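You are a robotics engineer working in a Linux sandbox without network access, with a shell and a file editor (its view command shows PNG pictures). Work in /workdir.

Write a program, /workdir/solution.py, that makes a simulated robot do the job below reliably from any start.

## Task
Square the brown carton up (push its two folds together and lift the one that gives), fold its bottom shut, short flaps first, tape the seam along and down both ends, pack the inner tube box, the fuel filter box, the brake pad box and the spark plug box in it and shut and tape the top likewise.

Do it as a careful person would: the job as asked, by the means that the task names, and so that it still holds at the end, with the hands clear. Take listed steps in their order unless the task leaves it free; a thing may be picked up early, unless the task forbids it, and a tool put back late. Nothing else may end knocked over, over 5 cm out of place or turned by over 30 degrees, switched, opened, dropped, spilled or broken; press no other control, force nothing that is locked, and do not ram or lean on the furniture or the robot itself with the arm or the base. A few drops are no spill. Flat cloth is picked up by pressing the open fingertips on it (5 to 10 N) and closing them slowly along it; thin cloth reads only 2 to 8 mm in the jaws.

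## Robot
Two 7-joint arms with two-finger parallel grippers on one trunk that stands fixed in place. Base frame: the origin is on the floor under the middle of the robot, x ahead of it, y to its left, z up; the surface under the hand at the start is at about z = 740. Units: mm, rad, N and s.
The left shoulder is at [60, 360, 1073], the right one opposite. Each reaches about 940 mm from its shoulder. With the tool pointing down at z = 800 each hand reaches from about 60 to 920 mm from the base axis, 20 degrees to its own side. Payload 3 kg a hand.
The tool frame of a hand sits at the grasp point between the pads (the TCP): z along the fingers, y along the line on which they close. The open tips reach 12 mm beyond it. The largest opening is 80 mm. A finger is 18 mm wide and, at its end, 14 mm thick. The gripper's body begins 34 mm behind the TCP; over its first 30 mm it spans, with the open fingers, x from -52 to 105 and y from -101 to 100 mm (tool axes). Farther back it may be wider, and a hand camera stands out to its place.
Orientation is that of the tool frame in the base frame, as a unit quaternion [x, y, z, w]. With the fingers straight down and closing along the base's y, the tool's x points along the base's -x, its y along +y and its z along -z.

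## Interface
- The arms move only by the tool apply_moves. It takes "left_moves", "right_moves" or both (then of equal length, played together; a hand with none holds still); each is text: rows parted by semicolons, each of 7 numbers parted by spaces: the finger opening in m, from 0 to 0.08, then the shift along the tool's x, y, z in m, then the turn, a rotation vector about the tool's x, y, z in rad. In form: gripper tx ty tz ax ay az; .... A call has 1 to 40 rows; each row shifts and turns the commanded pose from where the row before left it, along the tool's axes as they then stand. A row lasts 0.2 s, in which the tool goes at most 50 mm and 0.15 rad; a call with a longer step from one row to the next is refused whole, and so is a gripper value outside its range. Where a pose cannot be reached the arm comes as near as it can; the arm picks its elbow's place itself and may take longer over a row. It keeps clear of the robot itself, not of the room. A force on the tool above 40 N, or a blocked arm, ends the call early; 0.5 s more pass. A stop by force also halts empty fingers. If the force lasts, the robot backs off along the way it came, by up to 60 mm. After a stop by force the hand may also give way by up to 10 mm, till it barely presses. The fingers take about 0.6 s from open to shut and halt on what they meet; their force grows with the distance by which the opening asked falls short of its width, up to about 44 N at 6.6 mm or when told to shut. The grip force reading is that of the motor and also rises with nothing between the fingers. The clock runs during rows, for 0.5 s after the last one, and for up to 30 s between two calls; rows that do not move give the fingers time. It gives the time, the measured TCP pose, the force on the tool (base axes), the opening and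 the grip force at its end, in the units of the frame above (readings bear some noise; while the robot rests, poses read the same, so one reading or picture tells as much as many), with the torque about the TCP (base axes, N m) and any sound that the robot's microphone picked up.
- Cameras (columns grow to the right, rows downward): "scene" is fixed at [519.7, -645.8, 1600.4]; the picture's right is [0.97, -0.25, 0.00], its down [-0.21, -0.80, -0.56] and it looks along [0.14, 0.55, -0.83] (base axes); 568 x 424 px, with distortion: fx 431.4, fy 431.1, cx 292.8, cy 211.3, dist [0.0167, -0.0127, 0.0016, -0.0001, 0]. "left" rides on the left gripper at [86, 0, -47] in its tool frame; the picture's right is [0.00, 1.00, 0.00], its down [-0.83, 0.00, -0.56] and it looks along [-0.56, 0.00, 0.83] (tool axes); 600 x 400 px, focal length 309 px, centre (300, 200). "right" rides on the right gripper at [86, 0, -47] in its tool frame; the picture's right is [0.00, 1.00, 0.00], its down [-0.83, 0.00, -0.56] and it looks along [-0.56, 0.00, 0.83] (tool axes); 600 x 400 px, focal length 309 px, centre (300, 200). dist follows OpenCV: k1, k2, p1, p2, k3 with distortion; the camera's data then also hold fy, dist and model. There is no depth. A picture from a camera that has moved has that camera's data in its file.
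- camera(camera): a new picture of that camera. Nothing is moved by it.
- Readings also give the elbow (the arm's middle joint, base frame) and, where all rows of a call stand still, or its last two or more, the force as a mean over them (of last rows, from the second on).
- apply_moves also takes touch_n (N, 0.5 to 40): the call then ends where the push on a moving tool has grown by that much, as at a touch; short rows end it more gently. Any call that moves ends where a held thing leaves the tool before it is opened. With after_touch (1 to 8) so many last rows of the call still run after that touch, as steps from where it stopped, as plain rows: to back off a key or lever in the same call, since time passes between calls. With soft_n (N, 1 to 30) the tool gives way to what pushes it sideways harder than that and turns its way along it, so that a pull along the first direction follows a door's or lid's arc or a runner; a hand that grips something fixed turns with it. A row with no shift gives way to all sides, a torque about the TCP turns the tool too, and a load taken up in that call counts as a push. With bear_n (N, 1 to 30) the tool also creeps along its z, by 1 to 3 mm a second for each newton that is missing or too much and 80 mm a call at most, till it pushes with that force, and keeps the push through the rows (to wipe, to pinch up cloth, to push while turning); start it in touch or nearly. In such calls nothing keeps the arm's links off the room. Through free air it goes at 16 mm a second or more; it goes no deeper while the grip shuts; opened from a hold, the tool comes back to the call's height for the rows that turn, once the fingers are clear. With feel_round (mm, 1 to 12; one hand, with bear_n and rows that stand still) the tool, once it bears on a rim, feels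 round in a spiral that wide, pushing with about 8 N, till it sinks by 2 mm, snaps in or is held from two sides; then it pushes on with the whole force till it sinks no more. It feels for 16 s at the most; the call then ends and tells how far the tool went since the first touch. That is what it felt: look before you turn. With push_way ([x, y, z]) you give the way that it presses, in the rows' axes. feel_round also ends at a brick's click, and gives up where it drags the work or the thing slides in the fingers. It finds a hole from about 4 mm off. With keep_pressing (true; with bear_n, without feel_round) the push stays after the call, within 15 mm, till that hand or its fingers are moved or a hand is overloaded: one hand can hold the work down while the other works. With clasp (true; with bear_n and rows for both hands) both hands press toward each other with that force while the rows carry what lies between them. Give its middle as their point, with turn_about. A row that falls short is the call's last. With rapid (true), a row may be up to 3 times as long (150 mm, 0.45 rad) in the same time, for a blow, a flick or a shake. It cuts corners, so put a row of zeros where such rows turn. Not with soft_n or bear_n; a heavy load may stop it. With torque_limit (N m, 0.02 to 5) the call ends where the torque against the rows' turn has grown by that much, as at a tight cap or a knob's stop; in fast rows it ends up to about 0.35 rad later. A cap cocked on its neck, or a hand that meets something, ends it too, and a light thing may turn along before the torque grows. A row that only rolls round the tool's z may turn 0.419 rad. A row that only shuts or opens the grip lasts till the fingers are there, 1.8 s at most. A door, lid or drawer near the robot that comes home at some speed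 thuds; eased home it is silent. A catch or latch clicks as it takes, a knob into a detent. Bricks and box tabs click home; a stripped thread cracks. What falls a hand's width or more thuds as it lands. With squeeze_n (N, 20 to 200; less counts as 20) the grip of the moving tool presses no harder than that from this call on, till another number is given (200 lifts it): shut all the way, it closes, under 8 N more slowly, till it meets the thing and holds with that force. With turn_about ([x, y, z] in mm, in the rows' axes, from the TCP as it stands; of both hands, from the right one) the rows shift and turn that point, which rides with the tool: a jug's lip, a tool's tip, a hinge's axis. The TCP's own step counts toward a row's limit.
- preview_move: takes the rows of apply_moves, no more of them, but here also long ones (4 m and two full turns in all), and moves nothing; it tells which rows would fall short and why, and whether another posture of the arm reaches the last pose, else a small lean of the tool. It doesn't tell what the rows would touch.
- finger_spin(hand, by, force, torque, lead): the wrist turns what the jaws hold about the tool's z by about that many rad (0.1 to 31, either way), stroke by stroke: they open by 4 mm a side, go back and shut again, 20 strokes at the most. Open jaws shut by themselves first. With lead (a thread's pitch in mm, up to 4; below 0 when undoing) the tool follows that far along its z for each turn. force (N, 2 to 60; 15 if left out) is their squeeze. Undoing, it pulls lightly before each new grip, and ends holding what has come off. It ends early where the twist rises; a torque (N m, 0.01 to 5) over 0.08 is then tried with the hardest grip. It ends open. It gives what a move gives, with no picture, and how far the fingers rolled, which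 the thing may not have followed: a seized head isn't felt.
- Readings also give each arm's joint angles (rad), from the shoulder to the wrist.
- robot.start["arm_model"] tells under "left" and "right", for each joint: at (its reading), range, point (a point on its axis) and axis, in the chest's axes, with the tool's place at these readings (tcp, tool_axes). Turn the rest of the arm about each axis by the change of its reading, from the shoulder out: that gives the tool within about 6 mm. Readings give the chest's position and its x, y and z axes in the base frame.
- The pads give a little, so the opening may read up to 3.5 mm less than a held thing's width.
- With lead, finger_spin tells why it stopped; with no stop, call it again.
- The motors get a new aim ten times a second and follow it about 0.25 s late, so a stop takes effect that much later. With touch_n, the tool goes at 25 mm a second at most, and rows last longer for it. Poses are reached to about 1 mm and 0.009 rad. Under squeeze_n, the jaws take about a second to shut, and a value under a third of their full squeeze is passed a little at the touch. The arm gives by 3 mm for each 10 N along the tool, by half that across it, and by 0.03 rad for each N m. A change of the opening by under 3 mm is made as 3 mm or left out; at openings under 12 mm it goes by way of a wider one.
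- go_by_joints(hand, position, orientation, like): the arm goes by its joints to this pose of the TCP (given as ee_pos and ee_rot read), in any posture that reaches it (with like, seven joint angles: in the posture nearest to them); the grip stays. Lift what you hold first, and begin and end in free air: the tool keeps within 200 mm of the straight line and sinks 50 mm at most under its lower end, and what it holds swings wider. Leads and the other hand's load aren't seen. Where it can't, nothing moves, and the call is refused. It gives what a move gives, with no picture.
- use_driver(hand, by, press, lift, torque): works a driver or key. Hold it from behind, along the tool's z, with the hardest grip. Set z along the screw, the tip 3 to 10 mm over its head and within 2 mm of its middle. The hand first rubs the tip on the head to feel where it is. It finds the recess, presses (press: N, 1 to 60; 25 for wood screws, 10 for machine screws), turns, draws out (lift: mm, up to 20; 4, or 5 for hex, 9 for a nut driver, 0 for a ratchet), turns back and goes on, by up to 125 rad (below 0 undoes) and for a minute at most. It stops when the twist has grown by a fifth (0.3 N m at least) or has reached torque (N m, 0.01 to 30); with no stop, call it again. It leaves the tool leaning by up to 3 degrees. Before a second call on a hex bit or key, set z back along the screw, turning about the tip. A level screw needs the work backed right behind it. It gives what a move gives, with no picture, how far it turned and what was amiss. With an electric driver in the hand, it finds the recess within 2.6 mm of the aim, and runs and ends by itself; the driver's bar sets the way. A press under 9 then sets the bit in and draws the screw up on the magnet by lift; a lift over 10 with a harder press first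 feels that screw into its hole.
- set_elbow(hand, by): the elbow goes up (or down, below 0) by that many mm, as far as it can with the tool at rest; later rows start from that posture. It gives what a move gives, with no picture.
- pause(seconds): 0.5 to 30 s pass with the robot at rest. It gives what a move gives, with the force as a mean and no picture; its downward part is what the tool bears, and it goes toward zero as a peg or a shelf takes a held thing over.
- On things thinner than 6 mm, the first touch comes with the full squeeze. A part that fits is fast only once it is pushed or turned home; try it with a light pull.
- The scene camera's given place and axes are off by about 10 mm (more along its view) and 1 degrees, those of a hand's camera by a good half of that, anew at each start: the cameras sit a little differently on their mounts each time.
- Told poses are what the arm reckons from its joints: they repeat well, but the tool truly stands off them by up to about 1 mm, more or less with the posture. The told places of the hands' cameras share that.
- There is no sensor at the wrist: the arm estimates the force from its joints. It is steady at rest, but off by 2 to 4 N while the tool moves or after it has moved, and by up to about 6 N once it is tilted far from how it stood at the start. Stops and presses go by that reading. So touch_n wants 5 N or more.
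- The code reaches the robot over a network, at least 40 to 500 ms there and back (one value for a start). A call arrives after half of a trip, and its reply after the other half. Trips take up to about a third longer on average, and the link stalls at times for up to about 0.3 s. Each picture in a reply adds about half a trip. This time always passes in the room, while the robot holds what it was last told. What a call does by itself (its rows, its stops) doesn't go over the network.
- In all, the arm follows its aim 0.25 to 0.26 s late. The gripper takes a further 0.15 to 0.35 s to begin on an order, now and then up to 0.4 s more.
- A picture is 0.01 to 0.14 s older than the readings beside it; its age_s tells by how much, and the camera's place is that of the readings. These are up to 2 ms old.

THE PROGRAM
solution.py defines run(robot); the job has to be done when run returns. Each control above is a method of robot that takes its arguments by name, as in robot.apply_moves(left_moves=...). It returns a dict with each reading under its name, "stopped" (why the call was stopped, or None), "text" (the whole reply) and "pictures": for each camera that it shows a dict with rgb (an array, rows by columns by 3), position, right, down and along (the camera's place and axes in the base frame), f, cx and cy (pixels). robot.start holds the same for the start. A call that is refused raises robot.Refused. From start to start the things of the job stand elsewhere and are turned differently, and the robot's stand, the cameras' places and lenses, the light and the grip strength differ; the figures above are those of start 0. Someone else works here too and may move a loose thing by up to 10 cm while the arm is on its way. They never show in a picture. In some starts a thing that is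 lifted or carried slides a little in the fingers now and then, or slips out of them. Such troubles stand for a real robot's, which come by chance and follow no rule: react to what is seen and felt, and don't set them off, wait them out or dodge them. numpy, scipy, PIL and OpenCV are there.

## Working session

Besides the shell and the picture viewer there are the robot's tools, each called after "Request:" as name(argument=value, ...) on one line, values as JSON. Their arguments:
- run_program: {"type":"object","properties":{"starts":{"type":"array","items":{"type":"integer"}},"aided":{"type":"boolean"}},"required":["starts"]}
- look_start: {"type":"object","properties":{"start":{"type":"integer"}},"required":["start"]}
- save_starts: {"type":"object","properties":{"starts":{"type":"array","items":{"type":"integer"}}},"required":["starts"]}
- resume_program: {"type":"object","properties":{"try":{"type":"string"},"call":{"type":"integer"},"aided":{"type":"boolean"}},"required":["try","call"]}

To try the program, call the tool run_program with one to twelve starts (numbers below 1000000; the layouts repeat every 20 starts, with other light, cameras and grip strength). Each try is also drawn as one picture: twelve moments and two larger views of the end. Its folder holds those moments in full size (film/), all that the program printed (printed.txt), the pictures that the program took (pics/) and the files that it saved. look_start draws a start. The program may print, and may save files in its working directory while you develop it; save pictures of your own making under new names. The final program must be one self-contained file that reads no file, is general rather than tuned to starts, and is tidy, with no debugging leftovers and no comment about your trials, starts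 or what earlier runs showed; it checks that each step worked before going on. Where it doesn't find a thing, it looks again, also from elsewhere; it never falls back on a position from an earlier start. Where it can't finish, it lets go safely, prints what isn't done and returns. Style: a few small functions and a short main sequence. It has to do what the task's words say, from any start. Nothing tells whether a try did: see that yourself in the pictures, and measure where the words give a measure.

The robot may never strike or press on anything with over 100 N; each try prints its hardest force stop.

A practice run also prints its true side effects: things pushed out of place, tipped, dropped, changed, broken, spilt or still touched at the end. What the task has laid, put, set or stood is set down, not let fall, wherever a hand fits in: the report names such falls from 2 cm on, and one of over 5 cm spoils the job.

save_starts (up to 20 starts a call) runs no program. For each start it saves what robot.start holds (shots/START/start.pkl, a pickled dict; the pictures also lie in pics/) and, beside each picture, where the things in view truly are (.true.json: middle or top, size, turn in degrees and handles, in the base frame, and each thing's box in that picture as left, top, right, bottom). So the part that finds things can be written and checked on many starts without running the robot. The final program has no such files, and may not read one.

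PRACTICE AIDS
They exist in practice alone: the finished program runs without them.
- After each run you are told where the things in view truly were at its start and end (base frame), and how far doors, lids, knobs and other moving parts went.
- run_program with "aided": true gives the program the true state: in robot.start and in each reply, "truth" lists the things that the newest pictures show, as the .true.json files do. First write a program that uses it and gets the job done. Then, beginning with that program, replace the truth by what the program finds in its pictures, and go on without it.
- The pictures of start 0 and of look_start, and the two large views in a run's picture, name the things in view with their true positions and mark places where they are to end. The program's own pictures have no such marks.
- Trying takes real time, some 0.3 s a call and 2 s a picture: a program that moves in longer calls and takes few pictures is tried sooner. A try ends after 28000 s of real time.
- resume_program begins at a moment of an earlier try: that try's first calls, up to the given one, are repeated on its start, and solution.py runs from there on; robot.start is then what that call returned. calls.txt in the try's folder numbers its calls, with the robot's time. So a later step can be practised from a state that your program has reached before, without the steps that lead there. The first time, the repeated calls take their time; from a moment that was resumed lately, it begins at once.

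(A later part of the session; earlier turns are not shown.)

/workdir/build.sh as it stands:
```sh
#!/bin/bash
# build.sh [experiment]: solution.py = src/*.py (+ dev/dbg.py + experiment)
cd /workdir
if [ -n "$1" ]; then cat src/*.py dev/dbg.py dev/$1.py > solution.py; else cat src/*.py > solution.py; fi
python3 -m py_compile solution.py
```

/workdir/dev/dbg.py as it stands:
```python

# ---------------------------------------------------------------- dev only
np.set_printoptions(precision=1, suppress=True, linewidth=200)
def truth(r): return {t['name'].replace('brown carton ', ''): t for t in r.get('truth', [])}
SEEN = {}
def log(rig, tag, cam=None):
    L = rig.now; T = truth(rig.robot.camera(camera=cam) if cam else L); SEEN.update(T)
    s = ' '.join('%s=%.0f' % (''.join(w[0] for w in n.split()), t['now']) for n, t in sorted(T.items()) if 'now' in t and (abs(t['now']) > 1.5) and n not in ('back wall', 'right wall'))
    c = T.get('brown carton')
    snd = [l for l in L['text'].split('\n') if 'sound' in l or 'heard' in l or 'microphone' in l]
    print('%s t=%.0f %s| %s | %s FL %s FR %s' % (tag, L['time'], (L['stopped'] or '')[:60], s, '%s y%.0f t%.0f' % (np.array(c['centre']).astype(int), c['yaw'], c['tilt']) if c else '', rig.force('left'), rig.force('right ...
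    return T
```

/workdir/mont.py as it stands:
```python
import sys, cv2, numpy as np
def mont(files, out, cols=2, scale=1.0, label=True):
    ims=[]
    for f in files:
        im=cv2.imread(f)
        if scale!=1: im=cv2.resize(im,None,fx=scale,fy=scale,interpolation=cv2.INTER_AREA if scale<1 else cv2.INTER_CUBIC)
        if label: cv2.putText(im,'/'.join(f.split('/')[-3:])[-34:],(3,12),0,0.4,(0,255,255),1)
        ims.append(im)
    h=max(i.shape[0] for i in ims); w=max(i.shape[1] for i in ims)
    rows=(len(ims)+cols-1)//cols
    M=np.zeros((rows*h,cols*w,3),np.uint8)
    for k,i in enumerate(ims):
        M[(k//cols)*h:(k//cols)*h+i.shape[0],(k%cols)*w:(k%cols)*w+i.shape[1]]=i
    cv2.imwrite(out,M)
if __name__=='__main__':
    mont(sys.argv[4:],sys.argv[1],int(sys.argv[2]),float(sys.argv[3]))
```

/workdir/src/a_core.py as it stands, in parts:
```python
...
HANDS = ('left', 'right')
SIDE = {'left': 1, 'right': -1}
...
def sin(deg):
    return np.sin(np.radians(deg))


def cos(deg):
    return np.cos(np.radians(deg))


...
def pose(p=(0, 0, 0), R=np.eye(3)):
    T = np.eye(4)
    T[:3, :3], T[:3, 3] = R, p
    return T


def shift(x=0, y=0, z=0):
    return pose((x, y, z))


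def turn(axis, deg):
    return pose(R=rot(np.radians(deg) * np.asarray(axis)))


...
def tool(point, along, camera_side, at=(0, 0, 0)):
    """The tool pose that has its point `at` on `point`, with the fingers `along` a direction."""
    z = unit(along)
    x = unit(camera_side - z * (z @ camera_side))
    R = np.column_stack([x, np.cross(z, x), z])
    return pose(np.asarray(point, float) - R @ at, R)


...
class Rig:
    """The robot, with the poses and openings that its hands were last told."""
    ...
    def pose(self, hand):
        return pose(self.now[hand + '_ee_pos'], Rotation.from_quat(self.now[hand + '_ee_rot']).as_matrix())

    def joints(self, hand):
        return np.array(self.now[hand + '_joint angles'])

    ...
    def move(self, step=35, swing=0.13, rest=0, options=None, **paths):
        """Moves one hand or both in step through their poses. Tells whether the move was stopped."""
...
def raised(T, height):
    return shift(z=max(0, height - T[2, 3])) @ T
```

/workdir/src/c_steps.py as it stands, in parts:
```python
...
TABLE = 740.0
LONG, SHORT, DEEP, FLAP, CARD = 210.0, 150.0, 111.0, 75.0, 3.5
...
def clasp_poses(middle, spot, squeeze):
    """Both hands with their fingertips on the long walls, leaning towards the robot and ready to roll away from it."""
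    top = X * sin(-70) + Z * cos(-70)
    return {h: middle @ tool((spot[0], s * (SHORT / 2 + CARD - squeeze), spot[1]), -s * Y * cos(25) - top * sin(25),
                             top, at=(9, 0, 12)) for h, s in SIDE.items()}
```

Request:
run_program(starts=[2,12], aided=true)

```text
start 2: the program ran to its end; ended at 75 s after 35 calls; force stops 0; side effects: none; picture: runs/026_start2/film.png
truly, at the start (base frame, mm): brown carton middle [527.0, -66.0, 742.0], turned -93.0 degrees; inner tube box middle [639.0, 152.0, 762.0], turned 21.0 degrees; brown carton inside top [478.0, -63.0, 818.0], turned -93.0 degrees; fuel filter box middle [365.0, 144.0, 760.0], turned 107.0 degrees; brake pad box middle [503.0, 235.0, 751.0], turned 24.0 degrees; spark plug box middle [467.0, 138.0, 753.0], turned -35.0 degrees; brown carton back top flap middle [612.0, -221.0, 751.0], turned to 0.0 degrees (shut 90.0, open 0.0); brown carton right top flap middle [606.0, -251.0, 744.0], turned to -0.0 degrees (shut 90.0, open 0.0); brown carton back wall middle [518.0, -216.0, 751.0], turned to 178.0 degrees (shut 90.0, open 0.0); brown carton front top flap middle [621.0, -72.0, 742.0], turned to 0.0 degrees (shut 90.0, open 0.0); brown carton left top flap middle [619.0, -41.0, 748.0], turned to 0.0 degrees (shut 90.0, open 0.0); brown carton right wall middle [516.0, -246.0, 744.0], turned to 2.0 degrees (shut 90.0, open 0.0); leaflet middle [869.0, -82.0, 873.0], turned -101.0 degrees; brown carton left wall middle [529.0, -36.0, 748.0], turned to 2.0 degrees (shut 90.0, open 0.0); brown carton back bottom flap middle [424.0, -210.0, 751.0], turned to 0.0 degrees (shut 90.0, open 0.0); brown carton right bottom flap middle [426.0, -240.0, 744.0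], turned to -0.0 degrees (shut 90.0, open 0.0)
truly, at the end (base frame, mm): brown carton middle [519.0, -95.0, 742.0], turned -86.0 degrees; inner tube box middle [639.0, 152.0, 762.0], turned 21.0 degrees; fuel filter box middle [365.0, 144.0, 760.0], turned 107.0 degrees; brake pad box middle [503.0, 235.0, 751.0], turned 24.0 degrees; spark plug box middle [467.0, 138.0, 753.0], turned -35.0 degrees; brown carton back wall middle [526.0, -193.0, 859.0], turned to 131.0 degrees (shut 90.0, open 0.0); brown carton back top flap middle [620.0, -187.0, 858.0], turned to 1.4 degrees (shut 90.0, open 0.0); brown carton back bottom flap middle [433.0, -200.0, 860.0], turned to -1.2 degrees (shut 90.0, open 0.0); brown carton left top flap middle [605.0, -32.0, 802.0], turned to 0.0 degrees (shut 90.0, open 0.0); brown carton left wall middle [515.0, -38.0, 802.0], turned to 49.0 degrees (shut 90.0, open 0.0); brown carton right wall middle [530.0, -251.0, 799.0], turned to 49.0 degrees (shut 90.0, open 0.0); brown carton right top flap middle [620.0, -244.0, 799.0], turned to 0.0 degrees (shut 90.0, open 0.0); brown carton right bottom flap middle [441.0, -256.0, 800.0], turned to 1.3 degrees (shut 90.0, open 0.0); brown carton left bottom flap middle [425.0, -45.0, 801.0], turned to 0.6 degrees (shut 90.0, open 0.0); blue tape gun middle [557.0, -467.0, 769.0], turned -9.0 degrees; brown carton front top flap middle [613.0, -89.0, 742.0], turned to 0.1 degrees (shut 90.0, open 0.0)
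truly, parts that move: brown carton back top flap turns from 90 (shut) to 0 (open) degrees: 0 at the start, 0 to 1.4 on the way, 1.4 at the end; brown carton right top flap turns from 90 (shut) to 0 (open) degrees: -0 at the start, -0 to -0 on the way, 0 at the end; brown carton back wall turns from 90 (shut) to 0 (open) degrees: 178 at the start, 45 to 178 on the way, 131 at the end; brown carton front top flap turns from 90 (shut) to 0 (open) degrees: 0 at the start, 0 to 0.1 on the way, 0.1 at the end; brown carton left top flap turns from 90 (shut) to 0 (open) degrees: 0 at the start, 0 to 0 on the way, 0 at the end; brown carton right wall turns from 90 (shut) to 0 (open) degrees: 2 at the start, 2 to 135 on the way, 49 at the end; brown carton left wall turns from 90 (shut) to 0 (open) degrees: 2 at the start, 2 to 135 on the way, 49 at the end; brown carton back bottom flap turns from 90 (shut) to 0 (open) degrees: 0 at the start, -3 to 0 on the way, -1.2 at the end
      travel left ease 0.66 best -9.00 None
      travel right ease 0.48 best -9.00 None
down t=10 | lw=2 | [527 -66 742] y-93 t0 FL [0.4 0.4 1.9] FR [ 0.2  1.2 -0.1]
push t=13 | lw=6 | [526 -65 743] y-93 t1 FL [ 1.1 33.1 -0.2] FR [ -0.6 -32.7   0.5]
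open t=21 | lw=135 | [ 521 -130  841] y-92 t71 FL [1.1 4.7 0.1] FR [-0.6 -3.2 -2.8]
right off t=28 | lw=72 | [ 520 -136  842] y-92 t71 FL [0.1 2.  1.5] FR [ 0.2  2.3 -0.3]
free t=30 | lw=71 | [ 520 -135  842] y-92 t71 FL [ 0.3 -0.4 -0.8] FR [ 0.   2.3 -0.5]
      travel left ease 0.42 best -9.00 None
      travel right ease 0.51 best -9.00 None
beside t=45 | lw=48 | [ 525 -196  755] y-85 t7 FL [ 0.4 -1.3 -0.3] FR [-0.1  2.9  1.7]
near t=48 | lw=39 rbf=4 | [ 532 -145  742] y-85 t0 FL [1.6 8.1 2. ] FR [-0.9 -6.4  2.5]
squeeze t=49 | bbf=-3 lw=40 rbf=6 | [ 532 -145  742] y-85 t0 FL [ 2.2 14.7  3.4] FR [ -1.6 -14.1   5.2]
turn t=50 | bbf=-3 lw=44 rbf=7 | [ 533 -148  742] y-85 t0 FL [0.6 9.8 2.3] FR [-0.4 -5.8 -0.1]
turn t=51 | lw=60 rbf=2 | [ 532 -161  742] y-85 t0 FL [-0.2 -0.7 -2.6] FR [1.1 3.8 0.6]
turn t=52 | lw=65 | [ 532 -160  742] y-85 t0 FL [ 1.2 -1.2 -1.4] FR [-0.2  4.1 -0.3]
turn t=54 | lw=65 | [ 532 -160  742] y-85 t0 FL [ 1.5 -2.1 -2.5] FR [0.8 2.7 0.3]
turn t=55 | lw=65 | [ 532 -160  742] y-85 t0 FL [ 0.7 -0.3 -0.2] FR [0.6 3.4 0.9]
turn t=56 | lw=65 | [ 532 -160  742] y-85 t0 FL [-0.2 -1.1 -0.7] FR [-0.8  3.3  0.7]
turn t=58 | lw=65 | [ 532 -160  742] y-85 t0 FL [ 0.6 -1.1 -0.3] FR [-0.4  3.2  1.9]
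turn t=59 | lw=65 | [ 532 -160  742] y-85 t0 FL [-0.7 -1.7 -0.1] FR [0.3 3.9 2. ]
turn t=61 | lw=56 | [ 526 -138  742] y-84 t0 FL [ 0.5 -0.7 -0.3] FR [0.  3.2 2.3]
turn t=62 | lw=44 | [ 518 -101  747] y-84 t3 FL [-0.8 -1.1  1.5] FR [-1.3  4.2  1.6]
turn t=63 | lw=42 | [516 -93 752] y-83 t6 FL [0.8 0.  0.2] FR [-0.8  3.6  1.4]
off 0 t=64 | lw=42 | [516 -93 753] y-84 t6 FL [ 0.  -1.1  0.6] FR [-0.9  4.   1.3]
off -4 t=65 | lw=41 | [516 -93 749] y-84 t4 FL [ 0.2 -1.8  0.3] FR [-0.7  3.7  1.3]
off -10 t=66 | lw=41 | [516 -93 746] y-84 t2 FL [ 0.6 -3.  -0.6] FR [-1.5  3.8  0.5]
off -20 t=68 | lw=40 | [517 -93 744] y-85 t1 FL [-0.6 -1.4 -0.4] FR [-2.2  4.   0.5]
off -50 t=70 | lw=40 | [520 -95 742] y-86 t0 FL [ 0.6 -1.6  0.1] FR [-1.5  4.3  0.2]
free t=75 | lw=49 | [519 -95 742] y-86 t0 FL [ 0.6 -1.  -0.2] FR [0.3 4.  1.1]
[-0.7  0.2  1.   2.   1.1  1.2  1.5] [-0.5  0.1  0.1  2.   1.   1.7  1.3]

start 12: the program ran to its end; ended at 70 s after 36 calls; force stops 1, the hardest at 40 N; side effects: none; picture: runs/026_start12/film.png
truly, at the start (base frame, mm): brown carton middle [626.0, -163.0, 742.0], turned -88.0 degrees; inner tube box middle [749.0, 35.0, 762.0], turned 157.0 degrees; brown carton inside top [577.0, -165.0, 818.0], turned -88.0 degrees; fuel filter box middle [789.0, 131.0, 760.0], turned 7.0 degrees; brake pad box middle [557.0, 145.0, 751.0], turned -106.0 degrees; spark plug box middle [561.0, 24.0, 753.0], turned 146.0 degrees; brown carton back bottom flap middle [537.0, -316.0, 751.0], turned to 0.0 degrees (shut 90.0, open 0.0); brown carton right bottom flap middle [542.0, -346.0, 744.0], turned to -0.0 degrees (shut 90.0, open 0.0); brown carton back wall middle [631.0, -313.0, 751.0], turned to 178.0 degrees (shut 90.0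, open 0.0); brown carton right wall middle [632.0, -344.0, 744.0], turned to 2.0 degrees (shut 90.0, open 0.0); brown carton front bottom flap middle [532.0, -167.0, 742.0], turned to 0.0 degrees (shut 90.0, open 0.0); brown carton back top flap middle [725.0, -310.0, 751.0], turned to 0.0 degrees (shut 90.0, open 0.0); brown carton right top flap middle [722.0, -340.0, 744.0], turned to -0.0 degrees (shut 90.0, open 0.0); brown carton left bottom flap middle [535.0, -136.0, 748.0], turned to 0.0 degrees (shut 90.0, open 0.0); brown carton left wall middle [625.0, -133.0, 748.0], turned to 2.0 degrees (shut 90.0, open 0.0); blue tape gun middle [673.0, -565.0, 769.0], turned 20.0 degrees
truly, at the end (base frame, mm): brown carton middle [560.0, -227.0, 828.0], turned -77.0 degrees; inner tube box middle [749.0, 35.0, 762.0], turned 157.0 degrees; fuel filter box middle [789.0, 131.0, 760.0], turned 7.0 degrees; brake pad box middle [557.0, 145.0, 751.0], turned -106.0 degrees; spark plug box middle [561.0, 24.0, 753.0], turned 146.0 degrees; brown carton left top flap middle [651.0, -221.0, 916.0], turned to 0.1 degrees (shut 90.0, open 0.0); brown carton left wall middle [564.0, -242.0, 916.0], turned to 54.2 degrees (shut 90.0, open 0.0); brown carton back top flap middle [687.0, -354.0, 829.0], turned to 1.5 degrees (shut 90.0, open 0.0); brown carton back wall middle [595.0, -376.0, 830.0], turned to 125.8 degrees (shut 90.0, open 0.0); brown carton front top flap middle [652.0, -206.0, 828.0], turned to 1.3 degrees (shut 90.0, open 0.0); brown carton back bottom flap middle [504.0, -398.0, 830.0], turned to 0.0 degrees (shut 90.0, open 0.0); brown carton left bottom flap middle [476.0, -263.0, 916.0], turned to 0.2 degrees (shut 90.0, open 0.0); blue tape gun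 middle [673.0, -565.0, 769.0], turned 20.0 degrees; brown carton right top flap middle [680.0, -341.0, 742.0], turned to 0.3 degrees (shut 90.0, open 0.0); brown carton front bottom flap middle [469.0, -249.0, 828.0], turned to 0.0 degrees (shut 90.0, open 0.0); leaflet middle [965.0, -202.0, 873.0], turned -82.0 degrees
truly, parts that move: brown carton back bottom flap turns from 90 (shut) to 0 (open) degrees: 0 at the start, 0 to 0 on the way, 0 at the end; brown carton right bottom flap turns from 90 (shut) to 0 (open) degrees: -0 at the start, -0 to -0 on the way, 0 at the end; brown carton back wall turns from 90 (shut) to 0 (open) degrees: 178 at the start, 45 to 178 on the way, 125.8 at the end; brown carton right wall turns from 90 (shut) to 0 (open) degrees: 2 at the start, 2 to 135 on the way, 69.7 at the end; brown carton front bottom flap turns from 90 (shut) to 0 (open) degrees: 0 at the start, 0 to 0 on the way, 0 at the end; brown carton back top flap turns from 90 (shut) to 0 (open) degrees: 0 at the start, 0 to 2.3 on the way, 1.5 at the end; brown carton right top flap turns from 90 (shut) to 0 (open) degrees: -0 at the start, -0 to 0.3 on the way, 0.3 at the end; brown carton left bottom flap turns from 90 (shut) to 0 (open) degrees: 0 at the start, 0 to 0.2 on the way, 0.2 at the end
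t ease 0.66 best -9.00 None
      travel right ease 0.69 best -9.00 None
down t=10 stopped in row 6 (left hand): the force on the tool passed i| lw=2 | [ 626 -163  742] y-88 t0 FL [-0.4 -1.3  1.6] FR [ 1.  -0.8  0. ]
push t=12 | lw=6 | [ 629 -163  743] y-89 t1 FL [-2.6 27.3  0.2] FR [  1.4 -28.8   0.3]
open t=20 | lw=135 | [ 627 -228  841] y-88 t70 FL [ 0.5  4.2 -0.8] FR [ 0.9 -2.7 -0.7]
right off t=27 | lw=71 | [ 627 -232  842] y-88 t71 FL [ 0.1  0.1 -0.4] FR [0.4 1.4 1. ]
free t=30 | lw=70 | [ 627 -230  841] y-88 t70 FL [-0.1 -2.5 -1.2] FR [0.1 1.5 1. ]
      travel left ease 0.00 best 0.37 [ 0.4  0.6  0.3  1.7  2.4  0.6 -0.8]
      travel right ease 0.94 best -9.00 None
beside t=44 | lw=70 | [ 627 -230  841] y-88 t70 FL [ 0.9 -0.6 -1.5] FR [ 1.5  2.6 -0.8]
near t=46 | lw=86 | [ 630 -268  848] y-89 t86 FL [ 1.7  1.  -2.3] FR [ 2.6  1.8 -1.6]
squeeze t=47 | lw=89 | [ 631 -268  848] y-89 t89 FL [0.9 5.5 0.6] FR [ 2.3 -4.  -0.7]
turn t=48 | lw=90 | [ 631 -268  858] y-93 t90 FL [ 1.4  5.9 -2.5] FR [ 3.2 -4.3 -2.8]
turn t=49 | lw=90 | [ 631 -257  880] y-176 t89 FL [ 2.5  5.4 -3.5] FR [ 2.3 -5.2 -1.4]
turn t=50 | lw=89 | [ 631 -248  897] y-177 t89 FL [ 0.2  3.7 -2.6] FR [ 1.6 -3.4 -2.4]
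turn t=52 | lw=71 | [ 614 -245  878] y-94 t83 FL [ 0.4  1.2 -3.1] FR [ 1.  -1.5 -0.3]
turn t=53 | lw=69 | [ 613 -240  873] y-94 t80 FL [ 1.8  0.6 -2. ] FR [ 1.1 -0.2 -1.3]
turn t=54 | lw=68 | [ 611 -235  868] y-93 t77 FL [ 1.7 -0.1 -2.8] FR [0.8 0.5 0.4]
turn t=55 | lw=66 | [ 604 -230  863] y-91 t74 FL [ 1.9  0.9 -3.1] FR [0.2 0.7 1.8]
turn t=56 | lw=64 | [ 594 -226  858] y-88 t70 FL [ 0.2  0.6 -2.5] FR [ 1.1 -0.8  1.1]
turn t=58 | lw=59 | [ 580 -224  853] y-83 t64 FL [ 1.   0.8 -1.8] FR [ 1.8 -0.5  2.2]
turn t=59 | btf=2 lw=48 | [ 561 -226  851] y-78 t56 FL [ 0.3  1.6 -2.8] FR [1.1 0.6 4.2]
turn t=60 | btf=2 ftf=2 lw=44 | [ 561 -226  846] y-77 t52 FL [-1.2  4.1 -1.8] FR [-0.2  0.1  6. ]
off 0 t=60 | btf=2 ftf=2 lw=46 | [ 561 -225  841] y-77 t52 FL [ 0.9 -0.5 -2. ] FR [1.5 2.1 2.1]
off -4 t=62 | btf=2 ftf=2 lw=52 | [ 560 -227  832] y-77 t54 FL [ 1.8 -0.8 -1.6] FR [0.3 2.8 2. ]
off -10 t=62 | lw=54 | [ 560 -227  828] y-77 t54 FL [ 0.1  0.  -2.3] FR [0.6 3.1 0.7]
off -20 t=64 | lw=54 | [ 560 -227  828] y-77 t54 FL [ 0.9  0.1 -4. ] FR [1.1 2.1 1.3]
off -50 t=66 | lw=54 | [ 560 -227  828] y-77 t54 FL [ 0.3 -2.3 -4. ] FR [0.8 2.7 0.4]
free t=70 | lw=54 | [ 560 -227  828] y-77 t54 FL [ 0.9 -0.6 -3.1] FR [1.9 1.9 0.2]
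[0.2 0.4 0.3 1.6 1.2 1.1 1.6] [-0.5  0.6  0.1  1.3  0.9  2.   1.4]
```

```bash
cd /workdir; cat runs/026_start12/calls.txt | sed -n 8,22p; cat > dev/e5.py <<'E'
def run(robot):
    rig = Rig(robot)
    edge = pose((626, -163, TABLE)) @ turn(Z, 2) @ shift(y=-105)
    base = edge @ shift(y=-76)
    def K(a, lift, dy=0): return base @ shift(y=dy, z=108.5 * cos(a) + 130.5 * sin(a) + lift) @ turn(Y, a)
    def H(K, sq): return clasp_poses(K, (0, 38), sq)
    rig.jaw.update(left=44, right=44)
    way = [K(0, 0), K(0, 12)] + [K(a, 12, a) for a in range(10, 91, 10)] + [K(90, 2, 90)]
    rig.aim = H(way[0], 4)
    C = {'clasp': True, 'bear_n': 14}
    rig.move(rest=5, options=C, **H(way[0], 4)); log(rig, 'clasp'); print(rig.now['text'][:300].replace('\n', ' | '))
    for k in way[1:]:
        rig.move(step=15, swing=0.08, options=C, **H(k, 4)); T = log(rig, 'turn')
        print('        ', [(rig.pose(h) - rig.aim[h])[:3, 3] for h in HANDS])
        if T['left wall']['now'] < 80: break
    for sq in (0, -4, -10, -20, -50):
        rig.move(step=4, **H(K(90, 0, 90), sq)); log(rig, 'off %d' % sq)
    for h in HANDS: rig.move(**{h: raised(shift(y=SIDE[h] * 60) @ rig.aim[h], TABLE + 380)})
    log(rig, 'free', 'scene')
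    print(rig.joints('left'), rig.joints('right'))
E
./build.sh e5; python3 mont.py v/a.png 3 0.7 runs/026_start2/film/0[3-8]*.png
```

```text
8 29.7 s apply_moves
9 29.8 s camera
10 31.1 s apply_moves
11 31.9 s apply_moves
12 35.8 s go_by_joints
13 37.8 s apply_moves
14 42.4 s apply_moves
15 43.7 s apply_moves
16 45.9 s apply_moves
17 47.1 s apply_moves
18 47.9 s apply_moves
19 49.1 s apply_moves
20 50.3 s apply_moves
21 51.5 s apply_moves
22 52.8 s apply_moves
```

View /workdir/v/a.png

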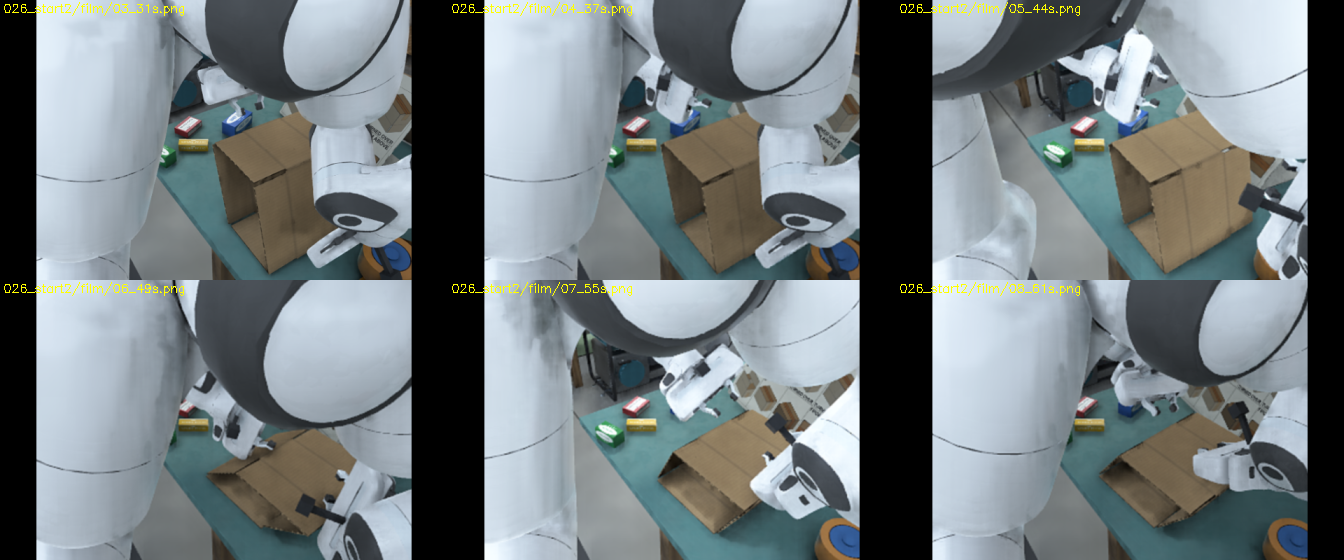

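Request:
resume_program(try="026_start12", call=17, aided=true)

```text
start 12: the program ran to its end; ended at 69 s after 13 calls; force stops 1, the hardest at 40 N; side effects: none; picture: runs/027_start12/film.png
truly, at the start (base frame, mm): brown carton middle [626.0, -163.0, 742.0], turned -88.0 degrees; inner tube box middle [749.0, 35.0, 762.0], turned 157.0 degrees; brown carton inside top [577.0, -165.0, 818.0], turned -88.0 degrees; fuel filter box middle [789.0, 131.0, 760.0], turned 7.0 degrees; brake pad box middle [557.0, 145.0, 751.0], turned -106.0 degrees; spark plug box middle [561.0, 24.0, 753.0], turned 146.0 degrees; brown carton back bottom flap middle [537.0, -316.0, 751.0], turned to 0.0 degrees (shut 90.0, open 0.0); brown carton right bottom flap middle [542.0, -346.0, 744.0], turned to -0.0 degrees (shut 90.0, open 0.0); brown carton back wall middle [631.0, -313.0, 751.0], turned to 178.0 degrees (shut 90.0, open 0.0); brown carton right wall middle [632.0, -344.0, 744.0], turned to 2.0 degrees (shut 90.0, open 0.0); brown carton front bottom flap middle [532.0, -167.0, 742.0], turned to 0.0 degrees (shut 90.0, open 0.0); brown carton back top flap middle [725.0, -310.0, 751.0], turned to 0.0 degrees (shut 90.0, open 0.0); brown carton right top flap middle [722.0, -340.0, 744.0], turned to -0.0 degrees (shut 90.0, open 0.0); brown carton left bottom flap middle [535.0, -136.0, 748.0], turned to 0.0 degrees (shut 90.0, open 0.0); brown carton left wall middle [625.0, -133.0, 748.0], turned to 2.0 degrees (shut 90.0, open 0.0); blue tape gun middle [673.0, -565.0, 769.0], turned 20.0 degrees
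truly, at the end (base frame, mm): brown carton middle [590.0, -213.0, 828.0], turned -82.0 degrees; inner tube box middle [749.0, 35.0, 762.0], turned 157.0 degrees; fuel filter box middle [789.0, 131.0, 760.0], turned 7.0 degrees; brake pad box middle [557.0, 145.0, 751.0], turned -106.0 degrees; spark plug box middle [561.0, 24.0, 753.0], turned 146.0 degrees; brown carton left top flap middle [681.0, -216.0, 917.0], turned to 0.0 degrees (shut 90.0, open 0.0); brown carton left wall middle [592.0, -229.0, 917.0], turned to 54.9 degrees (shut 90.0, open 0.0); brown carton back wall middle [612.0, -364.0, 831.0], turned to 125.1 degrees (shut 90.0, open 0.0); brown carton back top flap middle [705.0, -350.0, 831.0], turned to 0.4 degrees (shut 90.0, open 0.0); brown carton left bottom flap middle [503.0, -242.0, 917.0], turned to 0.1 degrees (shut 90.0, open 0.0); brown carton front top flap middle [683.0, -199.0, 828.0], turned to 0.0 degrees (shut 90.0, open 0.0); brown carton back bottom flap middle [519.0, -378.0, 831.0], turned to 0.0 degrees (shut 90.0, open 0.0); blue tape gun middle [673.0, -565.0, 769.0], turned 20.0 degrees; brown carton front bottom flap middle [497.0, -227.0, 828.0], turned to 0.0 degrees (shut 90.0, open 0.0); leaflet middle [965.0, -202.0, 873.0], turned -82.0 degrees
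truly, parts that move: brown carton back bottom flap turns from 90 (shut) to 0 (open) degrees: 0 at the start, 0 to 0 on the way, 0 at the end; brown carton right bottom flap turns from 90 (shut) to 0 (open) degrees: -0 at the start, -0 to 0.8 on the way, 0.7 at the end; brown carton back wall turns from 90 (shut) to 0 (open) degrees: 178 at the start, 45 to 178 on the way, 125.1 at the end; brown carton right wall turns from 90 (shut) to 0 (open) degrees: 2 at the start, 2 to 135 on the way, 54.9 at the end; brown carton front bottom flap turns from 90 (shut) to 0 (open) degrees: 0 at the start, 0 to 0 on the way, 0 at the end; brown carton back top flap turns from 90 (shut) to 0 (open) degrees: 0 at the start, 0 to 0.4 on the way, 0.4 at the end; brown carton right top flap turns from 90 (shut) to 0 (open) degrees: -0 at the start, -0 to 2.1 on the way, 1.3 at the end; brown carton left bottom flap turns from 90 (shut) to 0 (open) degrees: 0 at the start, 0 to 0.1 on the way, 0.1 at the end
clasp t=49 | lw=89 | [ 633 -268  848] y-90 t89 FL [-1.8 15.6  4.4] FR [  2.3 -12.9  -2.5]
time: 48.9 | left_ee_pos: [634.7, -252.2, 886.3] | left_ee_rot: [-0.285, 0.7, -0.653, 0.041] | left_contact_force: [-1.8, 15.6, 4.4] | left_mean force: [-1.59, 14.26, 3.95] | left_ft_torque: [-0.1, 0.19, 0.34] | left_gripper_width: 44.3 | left_grasp_force: 0.7 | left_joint angles: [0.564, 0.979, 0.298, 1.326, 2.487
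turn t=50 | lw=90 | [ 632 -268  858] y-94 t89 FL [ 1.  14.3 -3.3] FR [  1.5 -11.4  -0.7]
         [array([ 2.1,  2.8, -2. ]), array([-1.5, -4.3, -1.6])]
turn t=51 | lw=90 | [ 633 -258  879] y-173 t89 FL [ 0.7 14.6 -2. ] FR [  1.7 -12.6  -1. ]
         [array([ 3.5,  2.6, -2. ]), array([-1.5, -4.3, -0.5])]
turn t=52 | lw=90 | [ 633 -249  896] y-176 t89 FL [ 2.1 13.5 -3.3] FR [  0.5 -12.8  -0.7]
         [array([ 2.9,  2.1, -1.5]), array([-1.5, -4.8, -1.1])]
turn t=53 | lw=60 | [ 630 -249  904] y-96 t82 FL [ 2.1 -0.8 -2.5] FR [1.7 1.4 0. ]
         [array([-0.2, -5.2, -0.1]), array([-0.2,  5.3, -1.1])]
off 0 t=59 | lw=38 rtf=2 | [ 589 -213  856] y-83 t50 FL [ 0.4 -0.2 -2.7] FR [2.1 0.7 3.5]
off -4 t=60 | lw=41 | [ 590 -212  851] y-83 t51 FL [ 1.  -0.2 -2.2] FR [1.  0.7 2.3]
off -10 t=61 | lw=48 | [ 589 -212  840] y-82 t53 FL [-0.2 -0.9 -3.4] FR [1.2 2.2 0.8]
off -20 t=62 | lw=55 | [ 590 -213  828] y-82 t55 FL [ 0.3 -1.3 -2.4] FR [1.6 2.1 1.5]
off -50 t=64 | lw=55 | [ 590 -213  828] y-82 t55 FL [ 0.9 -1.3 -2.3] FR [-0.1  2.8  0.9]
free t=69 | lw=55 | [ 590 -213  828] y-82 t55 FL [ 0.1 -1.2 -1.4] FR [0.3 1.7 0.6]
[0.2 0.4 0.3 1.6 1.2 1.1 1.6] [-0.5  0.6  0.1  1.3  0.9  2.   1.4]
```

```bash
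cd /workdir; cat > dev/e5.py <<'E'
def run(robot):
    rig = Rig(robot)
    edge = pose((626, -163, TABLE)) @ turn(Z, 2) @ shift(y=-105)
    base = edge @ shift(y=-76)
    def K(a, lift, dy=0): return base @ shift(y=dy, z=108.5 * cos(a) + 130.5 * sin(a) + lift) @ turn(Y, a)
    def H(K, sq): return clasp_poses(K, (0, 38), sq)
    rig.jaw.update(left=44, right=44)
    rig.aim = H(K(0, 0), 4)
    C = {'clasp': True, 'bear_n': 14}
    rig.move(rest=5, options=C, **H(K(0, 0), 4)); log(rig, 'clasp')
    way = [(0, 12, 0), (0, 40, 0), (0, 40, 30), (0, 40, 60), (0, 12, 60)] + [(a, 12, 60) for a in (10, 20, 22, 23, 24, 25, 26, 27, 28, 30, 35, 40)]
    for w in way:
        rig.move(step=15, swing=0.08, options=C, **H(K(*w), 4)); T = log(rig, 'turn %s' % (w,))
        if w[0] in (20, 24): robot.camera(camera='left'); robot.camera(camera='right')
        if T['left wall']['now'] < 80 or T['brown carton']['centre'][2] < K(*w)[2, 3] - 10: break
    robot.camera(camera='left'); robot.camera(camera='right')
    print(rig.now['text'].replace('\n', ' | ')[:1500])
E
./build.sh e5
```

```text
(no output)
```

Request:
resume_program(try="026_start12", call=17, aided=true)

```text
start 12: the program ran to its end; ended at 60 s after 18 calls; force stops 0; side effects: pc carton is still touched; pc carton back is still touched; pc carton front bottom is still touched; picture: runs/028_start12/film.png
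truly, at the start (base frame, mm): brown carton middle [626.0, -163.0, 742.0], turned -88.0 degrees; inner tube box middle [749.0, 35.0, 762.0], turned 157.0 degrees; brown carton inside top [577.0, -165.0, 818.0], turned -88.0 degrees; fuel filter box middle [789.0, 131.0, 760.0], turned 7.0 degrees; brake pad box middle [557.0, 145.0, 751.0], turned -106.0 degrees; spark plug box middle [561.0, 24.0, 753.0], turned 146.0 degrees; brown carton back bottom flap middle [537.0, -316.0, 751.0], turned to 0.0 degrees (shut 90.0, open 0.0); brown carton right bottom flap middle [542.0, -346.0, 744.0], turned to -0.0 degrees (shut 90.0, open 0.0); brown carton back wall middle [631.0, -313.0, 751.0], turned to 178.0 degrees (shut 90.0, open 0.0); brown carton right wall middle [632.0, -344.0, 744.0], turned to 2.0 degrees (shut 90.0, open 0.0); brown carton front bottom flap middle [532.0, -167.0, 742.0], turned to 0.0 degrees (shut 90.0, open 0.0); brown carton back top flap middle [725.0, -310.0, 751.0], turned to 0.0 degrees (shut 90.0, open 0.0); brown carton right top flap middle [722.0, -340.0, 744.0], turned to -0.0 degrees (shut 90.0, open 0.0); brown carton left bottom flap middle [535.0, -136.0, 748.0], turned to 0.0 degrees (shut 90.0, open 0.0); brown carton left wall middle [625.0, -133.0, 748.0], turned to 2.0 degrees (shut 90.0, open 0.0); blue tape gun middle [673.0, -565.0, 769.0], turned 20.0 degrees
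truly, at the end (base frame, mm): brown carton middle [631.0, -213.0, 906.0], turned -167.0 degrees; brown carton inside top [578.0, -281.0, 937.0], turned -167.0 degrees; fuel filter box middle [789.0, 131.0, 760.0], turned 7.0 degrees; brown carton back wall middle [596.0, -361.0, 885.0], turned to 108.5 degrees (shut 90.0, open 0.0); brown carton back top flap middle [680.0, -375.0, 847.0], turned to 0.3 degrees (shut 90.0, open 0.0); brown carton left wall middle [658.0, -278.0, 992.0], turned to 71.5 degrees (shut 90.0, open 0.0); brown carton front top flap middle [715.0, -228.0, 868.0], turned to 0.0 degrees (shut 90.0, open 0.0); brown carton front bottom flap middle [546.0, -200.0, 944.0], turned to 2.9 degrees (shut 90.0, open 0.0); brown carton left top flap middle [739.0, -292.0, 956.0], turned to 0.0 degrees (shut 90.0, open 0.0); brown carton left bottom flap middle [577.0, -263.0, 1028.0], turned to 0.0 degrees (shut 90.0, open 0.0); brown carton back bottom flap middle [511.0, -346.0, 923.0], turned to 0.0 degrees (shut 90.0, open 0.0); blue tape gun middle [673.0, -565.0, 769.0], turned 20.0 degrees; leaflet middle [965.0, -202.0, 873.0], turned -82.0 degrees
truly, parts that move: brown carton back bottom flap turns from 90 (shut) to 0 (open) degrees: 0 at the start, 0 to 0 on the way, 0 at the end; brown carton right bottom flap turns from 90 (shut) to 0 (open) degrees: -0 at the start, -0 to -0 on the way, -0 at the end; brown carton back wall turns from 90 (shut) to 0 (open) degrees: 178 at the start, 89.4 to 178 on the way, 108.5 at the end; brown carton right wall turns from 90 (shut) to 0 (open) degrees: 2 at the start, 2 to 2 on the way, 2 at the end; brown carton front bottom flap turns from 90 (shut) to 0 (open) degrees: 0 at the start, 0 to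 2.9 on the way, 2.9 at the end; brown carton back top flap turns from 90 (shut) to 0 (open) degrees: 0 at the start, 0 to 0.3 on the way, 0.3 at the end; brown carton right top flap turns from 90 (shut) to 0 (open) degrees: -0 at the start, -0 to -0 on the way, -0 at the end; brown carton left bottom flap turns from 90 (shut) to 0 (open) degrees: 0 at the start, 0 to 0 on the way, 0 at the end
clasp t=49 | lw=89 | [ 633 -268  848] y-90 t89 FL [-1.8 15.6  4.4] FR [  2.3 -12.9  -2.5]
turn (0, 12, 0) t=50 | lw=90 | [ 632 -268  858] y-94 t89 FL [ 1.  14.3 -3.3] FR [  1.5 -11.4  -0.7]
turn (0, 40, 0) t=51 | lw=90 | [ 634 -268  885] y-96 t89 FL [ 1.8 15.4 -3.2] FR [  1.5 -12.   -1.2]
turn (0, 40, 30) t=52 | lw=90 | [ 632 -238  886] y-91 t89 FL [ 1.4 14.6 -4.3] FR [  2.7 -12.6  -0.4]
turn (0, 40, 60) t=53 | lw=91 | [ 629 -208  886] y-96 t90 FL [ 1.6 11.9 -1.8] FR [  2.3 -11.5  -1.9]
turn (0, 12, 60) t=54 | lw=90 | [ 630 -208  858] y-89 t89 FL [ 2.2 13.9 -3.3] FR [  1.9 -11.9  -0.5]
turn (10, 12, 60) t=55 | lw=90 | [ 630 -208  879] y-175 t89 FL [ 0.6 16.1 -2.1] FR [  2.7 -12.5  -0.4]
turn (20, 12, 60) t=56 | lw=90 | [ 631 -208  895] y-176 t89 FL [ 2.2 15.3 -3.3] FR [  1.4 -11.8  -1.5]
turn (22, 12, 60) t=57 | lw=90 | [ 631 -208  899] y-177 t89 FL [ 1.9 14.2 -2.8] FR [  2.1 -13.6  -0.5]
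turn (23, 12, 60) t=58 | lw=89 | [ 631 -209  901] y-176 t89 FL [ 1.1 15.9 -3. ] FR [  0.7 -12.9  -1. ]
turn (24, 12, 60) t=59 | lw=89 | [ 631 -208  902] y-176 t89 FL [ 1.3 15.6 -2.8] FR [  1.5 -11.6  -1.1]
turn (25, 12, 60) t=60 | fbf=3 lw=72 | [ 631 -213  906] y-168 t81 FL [ 1.6 12.   0.2] FR [  0.4 -10.1   1.2]
time: 59.8 | left_ee_pos: [648.1, -193.9, 938.4] | left_ee_rot: [-0.417, 0.687, -0.584, -0.114] | left_contact_force: [1.6, 12.0, 0.2] | left_ft_torque: [-0.39, 0.15, 0.17] | left_gripper_width: 44.0 | left_grasp_force: 0.5 | left_joint angles: [0.403, 0.806, 0.412, 1.485, 2.054, 0.433, -0.248] | left_elbow: [305.0, 219.8, 1236.8] | right_ee_pos: [650.5, -374.2, 937.8] | right_ee_rot: [0.396, 0.704, 0.575, -0.133] | right_contact_force: [0.4, -10.1, 1.2] | right_ft_torque: [0.11, 0.12, 0.33] | right_gripper_width: 44.0 | right_grasp_force: 0.2 | right_joint angles: [-0.515, 0.471, 0.204, 2.021, 1.279, 1.286, -0.136] | right_elbow: [256.0, -452.0, 1318.2] | left joints allow a turn about the tool's z of: [3.665, -4.014] | right joints allow a turn about the tool's z of: [2.094, -3.491] | chest position: [-0.1, 0.0, 1073.1] | chest axes: [[1.0, 0.0, 0.0], [0.0, 1.0, 0.0], [0.0, 0.0, 1.0]] | stops so far: 1, the hardest at 40 N
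```

```bash
cd /workdir; cat > dev/e5.py <<'E'
def cp(middle, spot, squeeze, lean, rise):
    top = X * sin(lean) + Z * cos(lean)
    return {h: middle @ tool((spot[0], s * (SHORT / 2 + CARD - squeeze), spot[1]), -s * Y * cos(rise) - top * sin(rise),
                             top, at=(9, 0, 12)) for h, s in SIDE.items()}
def run(robot):
    rig = Rig(robot)
    edge = pose((626, -163, TABLE)) @ turn(Z, 2) @ shift(y=-105)
    base = edge @ shift(y=-76)
    def K(a, lift, dy=0): return base @ shift(y=dy, z=108.5 * cos(a) + 130.5 * sin(a) + lift) @ turn(Y, a)
    def H(K, sq): return cp(K, (0, 30), sq, -58, 25)
    rig.jaw.update(left=44, right=44)
    rig.aim = clasp_poses(K(0, 0), (0, 38), 4)
    rig.move(step=5, **clasp_poses(K(0, 0), (0, 38), -8))
    rig.move(step=5, **H(K(0, 0), -8))
    rig.move(step=3, **H(K(0, 0), 4))
    C = {'clasp': True, 'bear_n': 14}
    rig.move(rest=5, options=C, **H(K(0, 0), 4)); log(rig, 'clasp')
    way = [(0, 12, 0)] + [(a, 12, 0) for a in (8, 12, 14, 18, 22, 24, 26, 30, 35, 40, 50, 60, 70)]
    for w in way:
        rig.move(step=15, swing=0.08, options=C, **H(K(*w), 4)); T = log(rig, 'turn %s' % (w,))
        if T['left wall']['now'] < 60: break
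E
./build.sh e5; python3 mont.py v/a.png 3 0.7 $(ls runs/028_start12/pics/*.png | tail -6); ls runs/028_start12/pics/
```

```text
034_left.json
034_left.png
035_right.json
035_right.png
040_left.json
040_left.png
041_right.json
041_right.png
043_left.json
043_left.png
044_right.json
044_right.png
```

Request:
resume_program(try="026_start12", call=17, aided=true)

```text
start 12: the program ran to its end; ended at 57 s after 9 calls; force stops 0; side effects: pc carton is still touched; pc carton back is still touched; pc carton front bottom is still touched; picture: runs/029_start12/film.png
truly, at the start (base frame, mm): brown carton middle [626.0, -163.0, 742.0], turned -88.0 degrees; inner tube box middle [749.0, 35.0, 762.0], turned 157.0 degrees; brown carton inside top [577.0, -165.0, 818.0], turned -88.0 degrees; fuel filter box middle [789.0, 131.0, 760.0], turned 7.0 degrees; brake pad box middle [557.0, 145.0, 751.0], turned -106.0 degrees; spark plug box middle [561.0, 24.0, 753.0], turned 146.0 degrees; brown carton back bottom flap middle [537.0, -316.0, 751.0], turned to 0.0 degrees (shut 90.0, open 0.0); brown carton right bottom flap middle [542.0, -346.0, 744.0], turned to -0.0 degrees (shut 90.0, open 0.0); brown carton back wall middle [631.0, -313.0, 751.0], turned to 178.0 degrees (shut 90.0, open 0.0); brown carton right wall middle [632.0, -344.0, 744.0], turned to 2.0 degrees (shut 90.0, open 0.0); brown carton front bottom flap middle [532.0, -167.0, 742.0], turned to 0.0 degrees (shut 90.0, open 0.0); brown carton back top flap middle [725.0, -310.0, 751.0], turned to 0.0 degrees (shut 90.0, open 0.0); brown carton right top flap middle [722.0, -340.0, 744.0], turned to -0.0 degrees (shut 90.0, open 0.0); brown carton left bottom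 flap middle [535.0, -136.0, 748.0], turned to 0.0 degrees (shut 90.0, open 0.0); brown carton left wall middle [625.0, -133.0, 748.0], turned to 2.0 degrees (shut 90.0, open 0.0); blue tape gun middle [673.0, -565.0, 769.0], turned 20.0 degrees
truly, at the end (base frame, mm): brown carton middle [634.0, -278.0, 904.0], turned -95.0 degrees; fuel filter box middle [789.0, 131.0, 760.0], turned 7.0 degrees; brown carton back wall middle [622.0, -420.0, 848.0], turned to 120.6 degrees (shut 90.0, open 0.0); brown carton front top flap middle [728.0, -286.0, 904.0], turned to 0.0 degrees (shut 90.0, open 0.0); brown carton left wall middle [629.0, -335.0, 981.0], turned to 59.4 degrees (shut 90.0, open 0.0); brown carton back top flap middle [716.0, -428.0, 848.0], turned to 0.0 degrees (shut 90.0, open 0.0); brown carton front bottom flap middle [541.0, -271.0, 904.0], turned to 1.3 degrees (shut 90.0, open 0.0); brown carton left top flap middle [719.0, -343.0, 981.0], turned to 0.0 degrees (shut 90.0, open 0.0); brown carton left bottom flap middle [540.0, -328.0, 981.0], turned to 0.1 degrees (shut 90.0, open 0.0); brown carton back bottom flap middle [529.0, -412.0, 848.0], turned to 0.0 degrees (shut 90.0, open 0.0); blue tape gun middle [673.0, -565.0, 769.0], turned 20.0 degrees; leaflet middle [965.0, -202.0, 873.0], turned -82.0 degrees
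truly, parts that move: brown carton back bottom flap turns from 90 (shut) to 0 (open) degrees: 0 at the start, 0 to 0 on the way, 0 at the end; brown carton right bottom flap turns from 90 (shut) to 0 (open) degrees: -0 at the start, -0 to -0 on the way, -0 at the end; brown carton back wall turns from 90 (shut) to 0 (open) degrees: 178 at the start, 90.8 to 178 on the way, 120.6 at the end; brown carton right wall turns from 90 (shut) to 0 (open) degrees: 2 at the start, 2 to 2 on the way, 2 at the end; brown carton front bottom flap turns from 90 (shut) to 0 (open) degrees: 0 at the start, 0 to 1.9 on the way, 1.3 at the end; brown carton back top flap turns from 90 (shut) to 0 (open) degrees: 0 at the start, 0 to 0.1 on the way, 0 at the end; brown carton right top flap turns from 90 (shut) to 0 (open) degrees: -0 at the start, -0 to -0 on the way, -0 at the end; brown carton left bottom flap turns from 90 (shut) to 0 (open) degrees: 0 at the start, 0 to 0.1 on the way, 0.1 at the end
clasp t=53 | lw=89 | [ 633 -268  848] y-90 t89 FL [-0.5 15.3  3.2] FR [  2.6 -13.7   0.2]
turn (0, 12, 0) t=54 | lw=89 | [ 634 -269  858] y-93 t88 FL [ 3.4 11.8 -3.3] FR [  1.4 -11.4  -0.9]
turn (8, 12, 0) t=54 | lw=88 | [ 636 -269  875] y-164 t88 FL [ 2.3 14.7 -3. ] FR [  1.7 -12.4  -1.8]
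turn (12, 12, 0) t=55 | lw=88 | [ 635 -269  882] y-169 t88 FL [ 2.5 13.3 -3.8] FR [  0.8 -11.8  -1. ]
turn (14, 12, 0) t=56 | fbf=2 lw=73 | [ 635 -273  888] y-152 t82 FL [ 3.6 12.9 -1.3] FR [  1.2 -10.2   2.1]
turn (18, 12, 0) t=57 | lw=60 | [ 634 -278  904] y-95 t82 FL [ 0.4  2.7 -2.1] FR [ 1.6 -0.4 -1.2]
```

View /workdir/v/a.png

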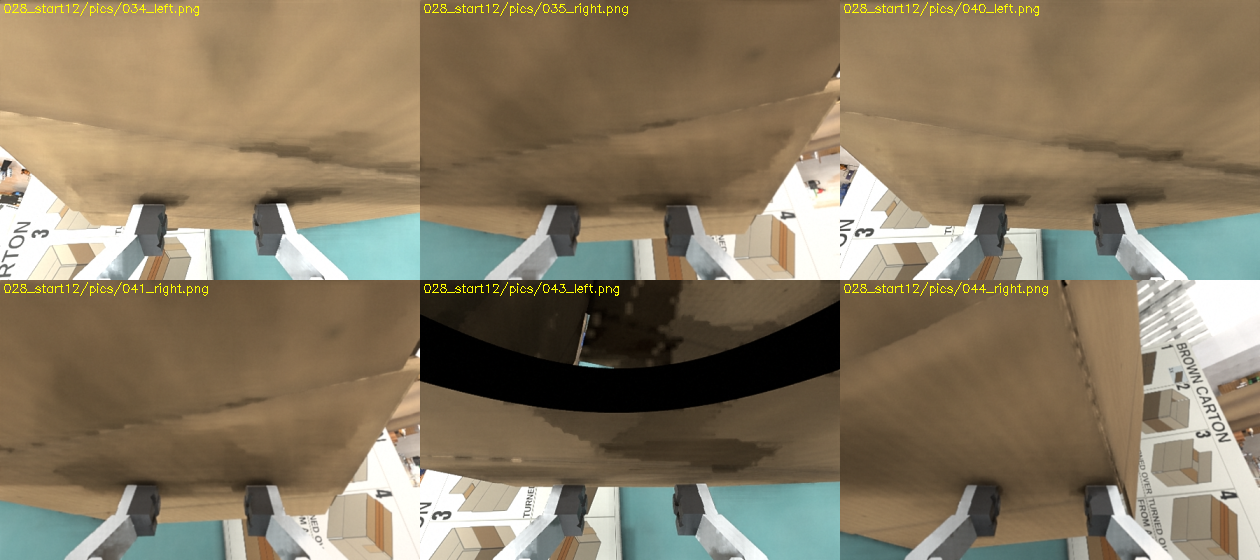

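```bash
cd /workdir; sed -i 's/cp(K, (0, 30), sq, -58, 25)/cp(K, (0, 30), sq, -58, 14)/' dev/e5.py; ./build.sh e5
```

```text
(no output)
```

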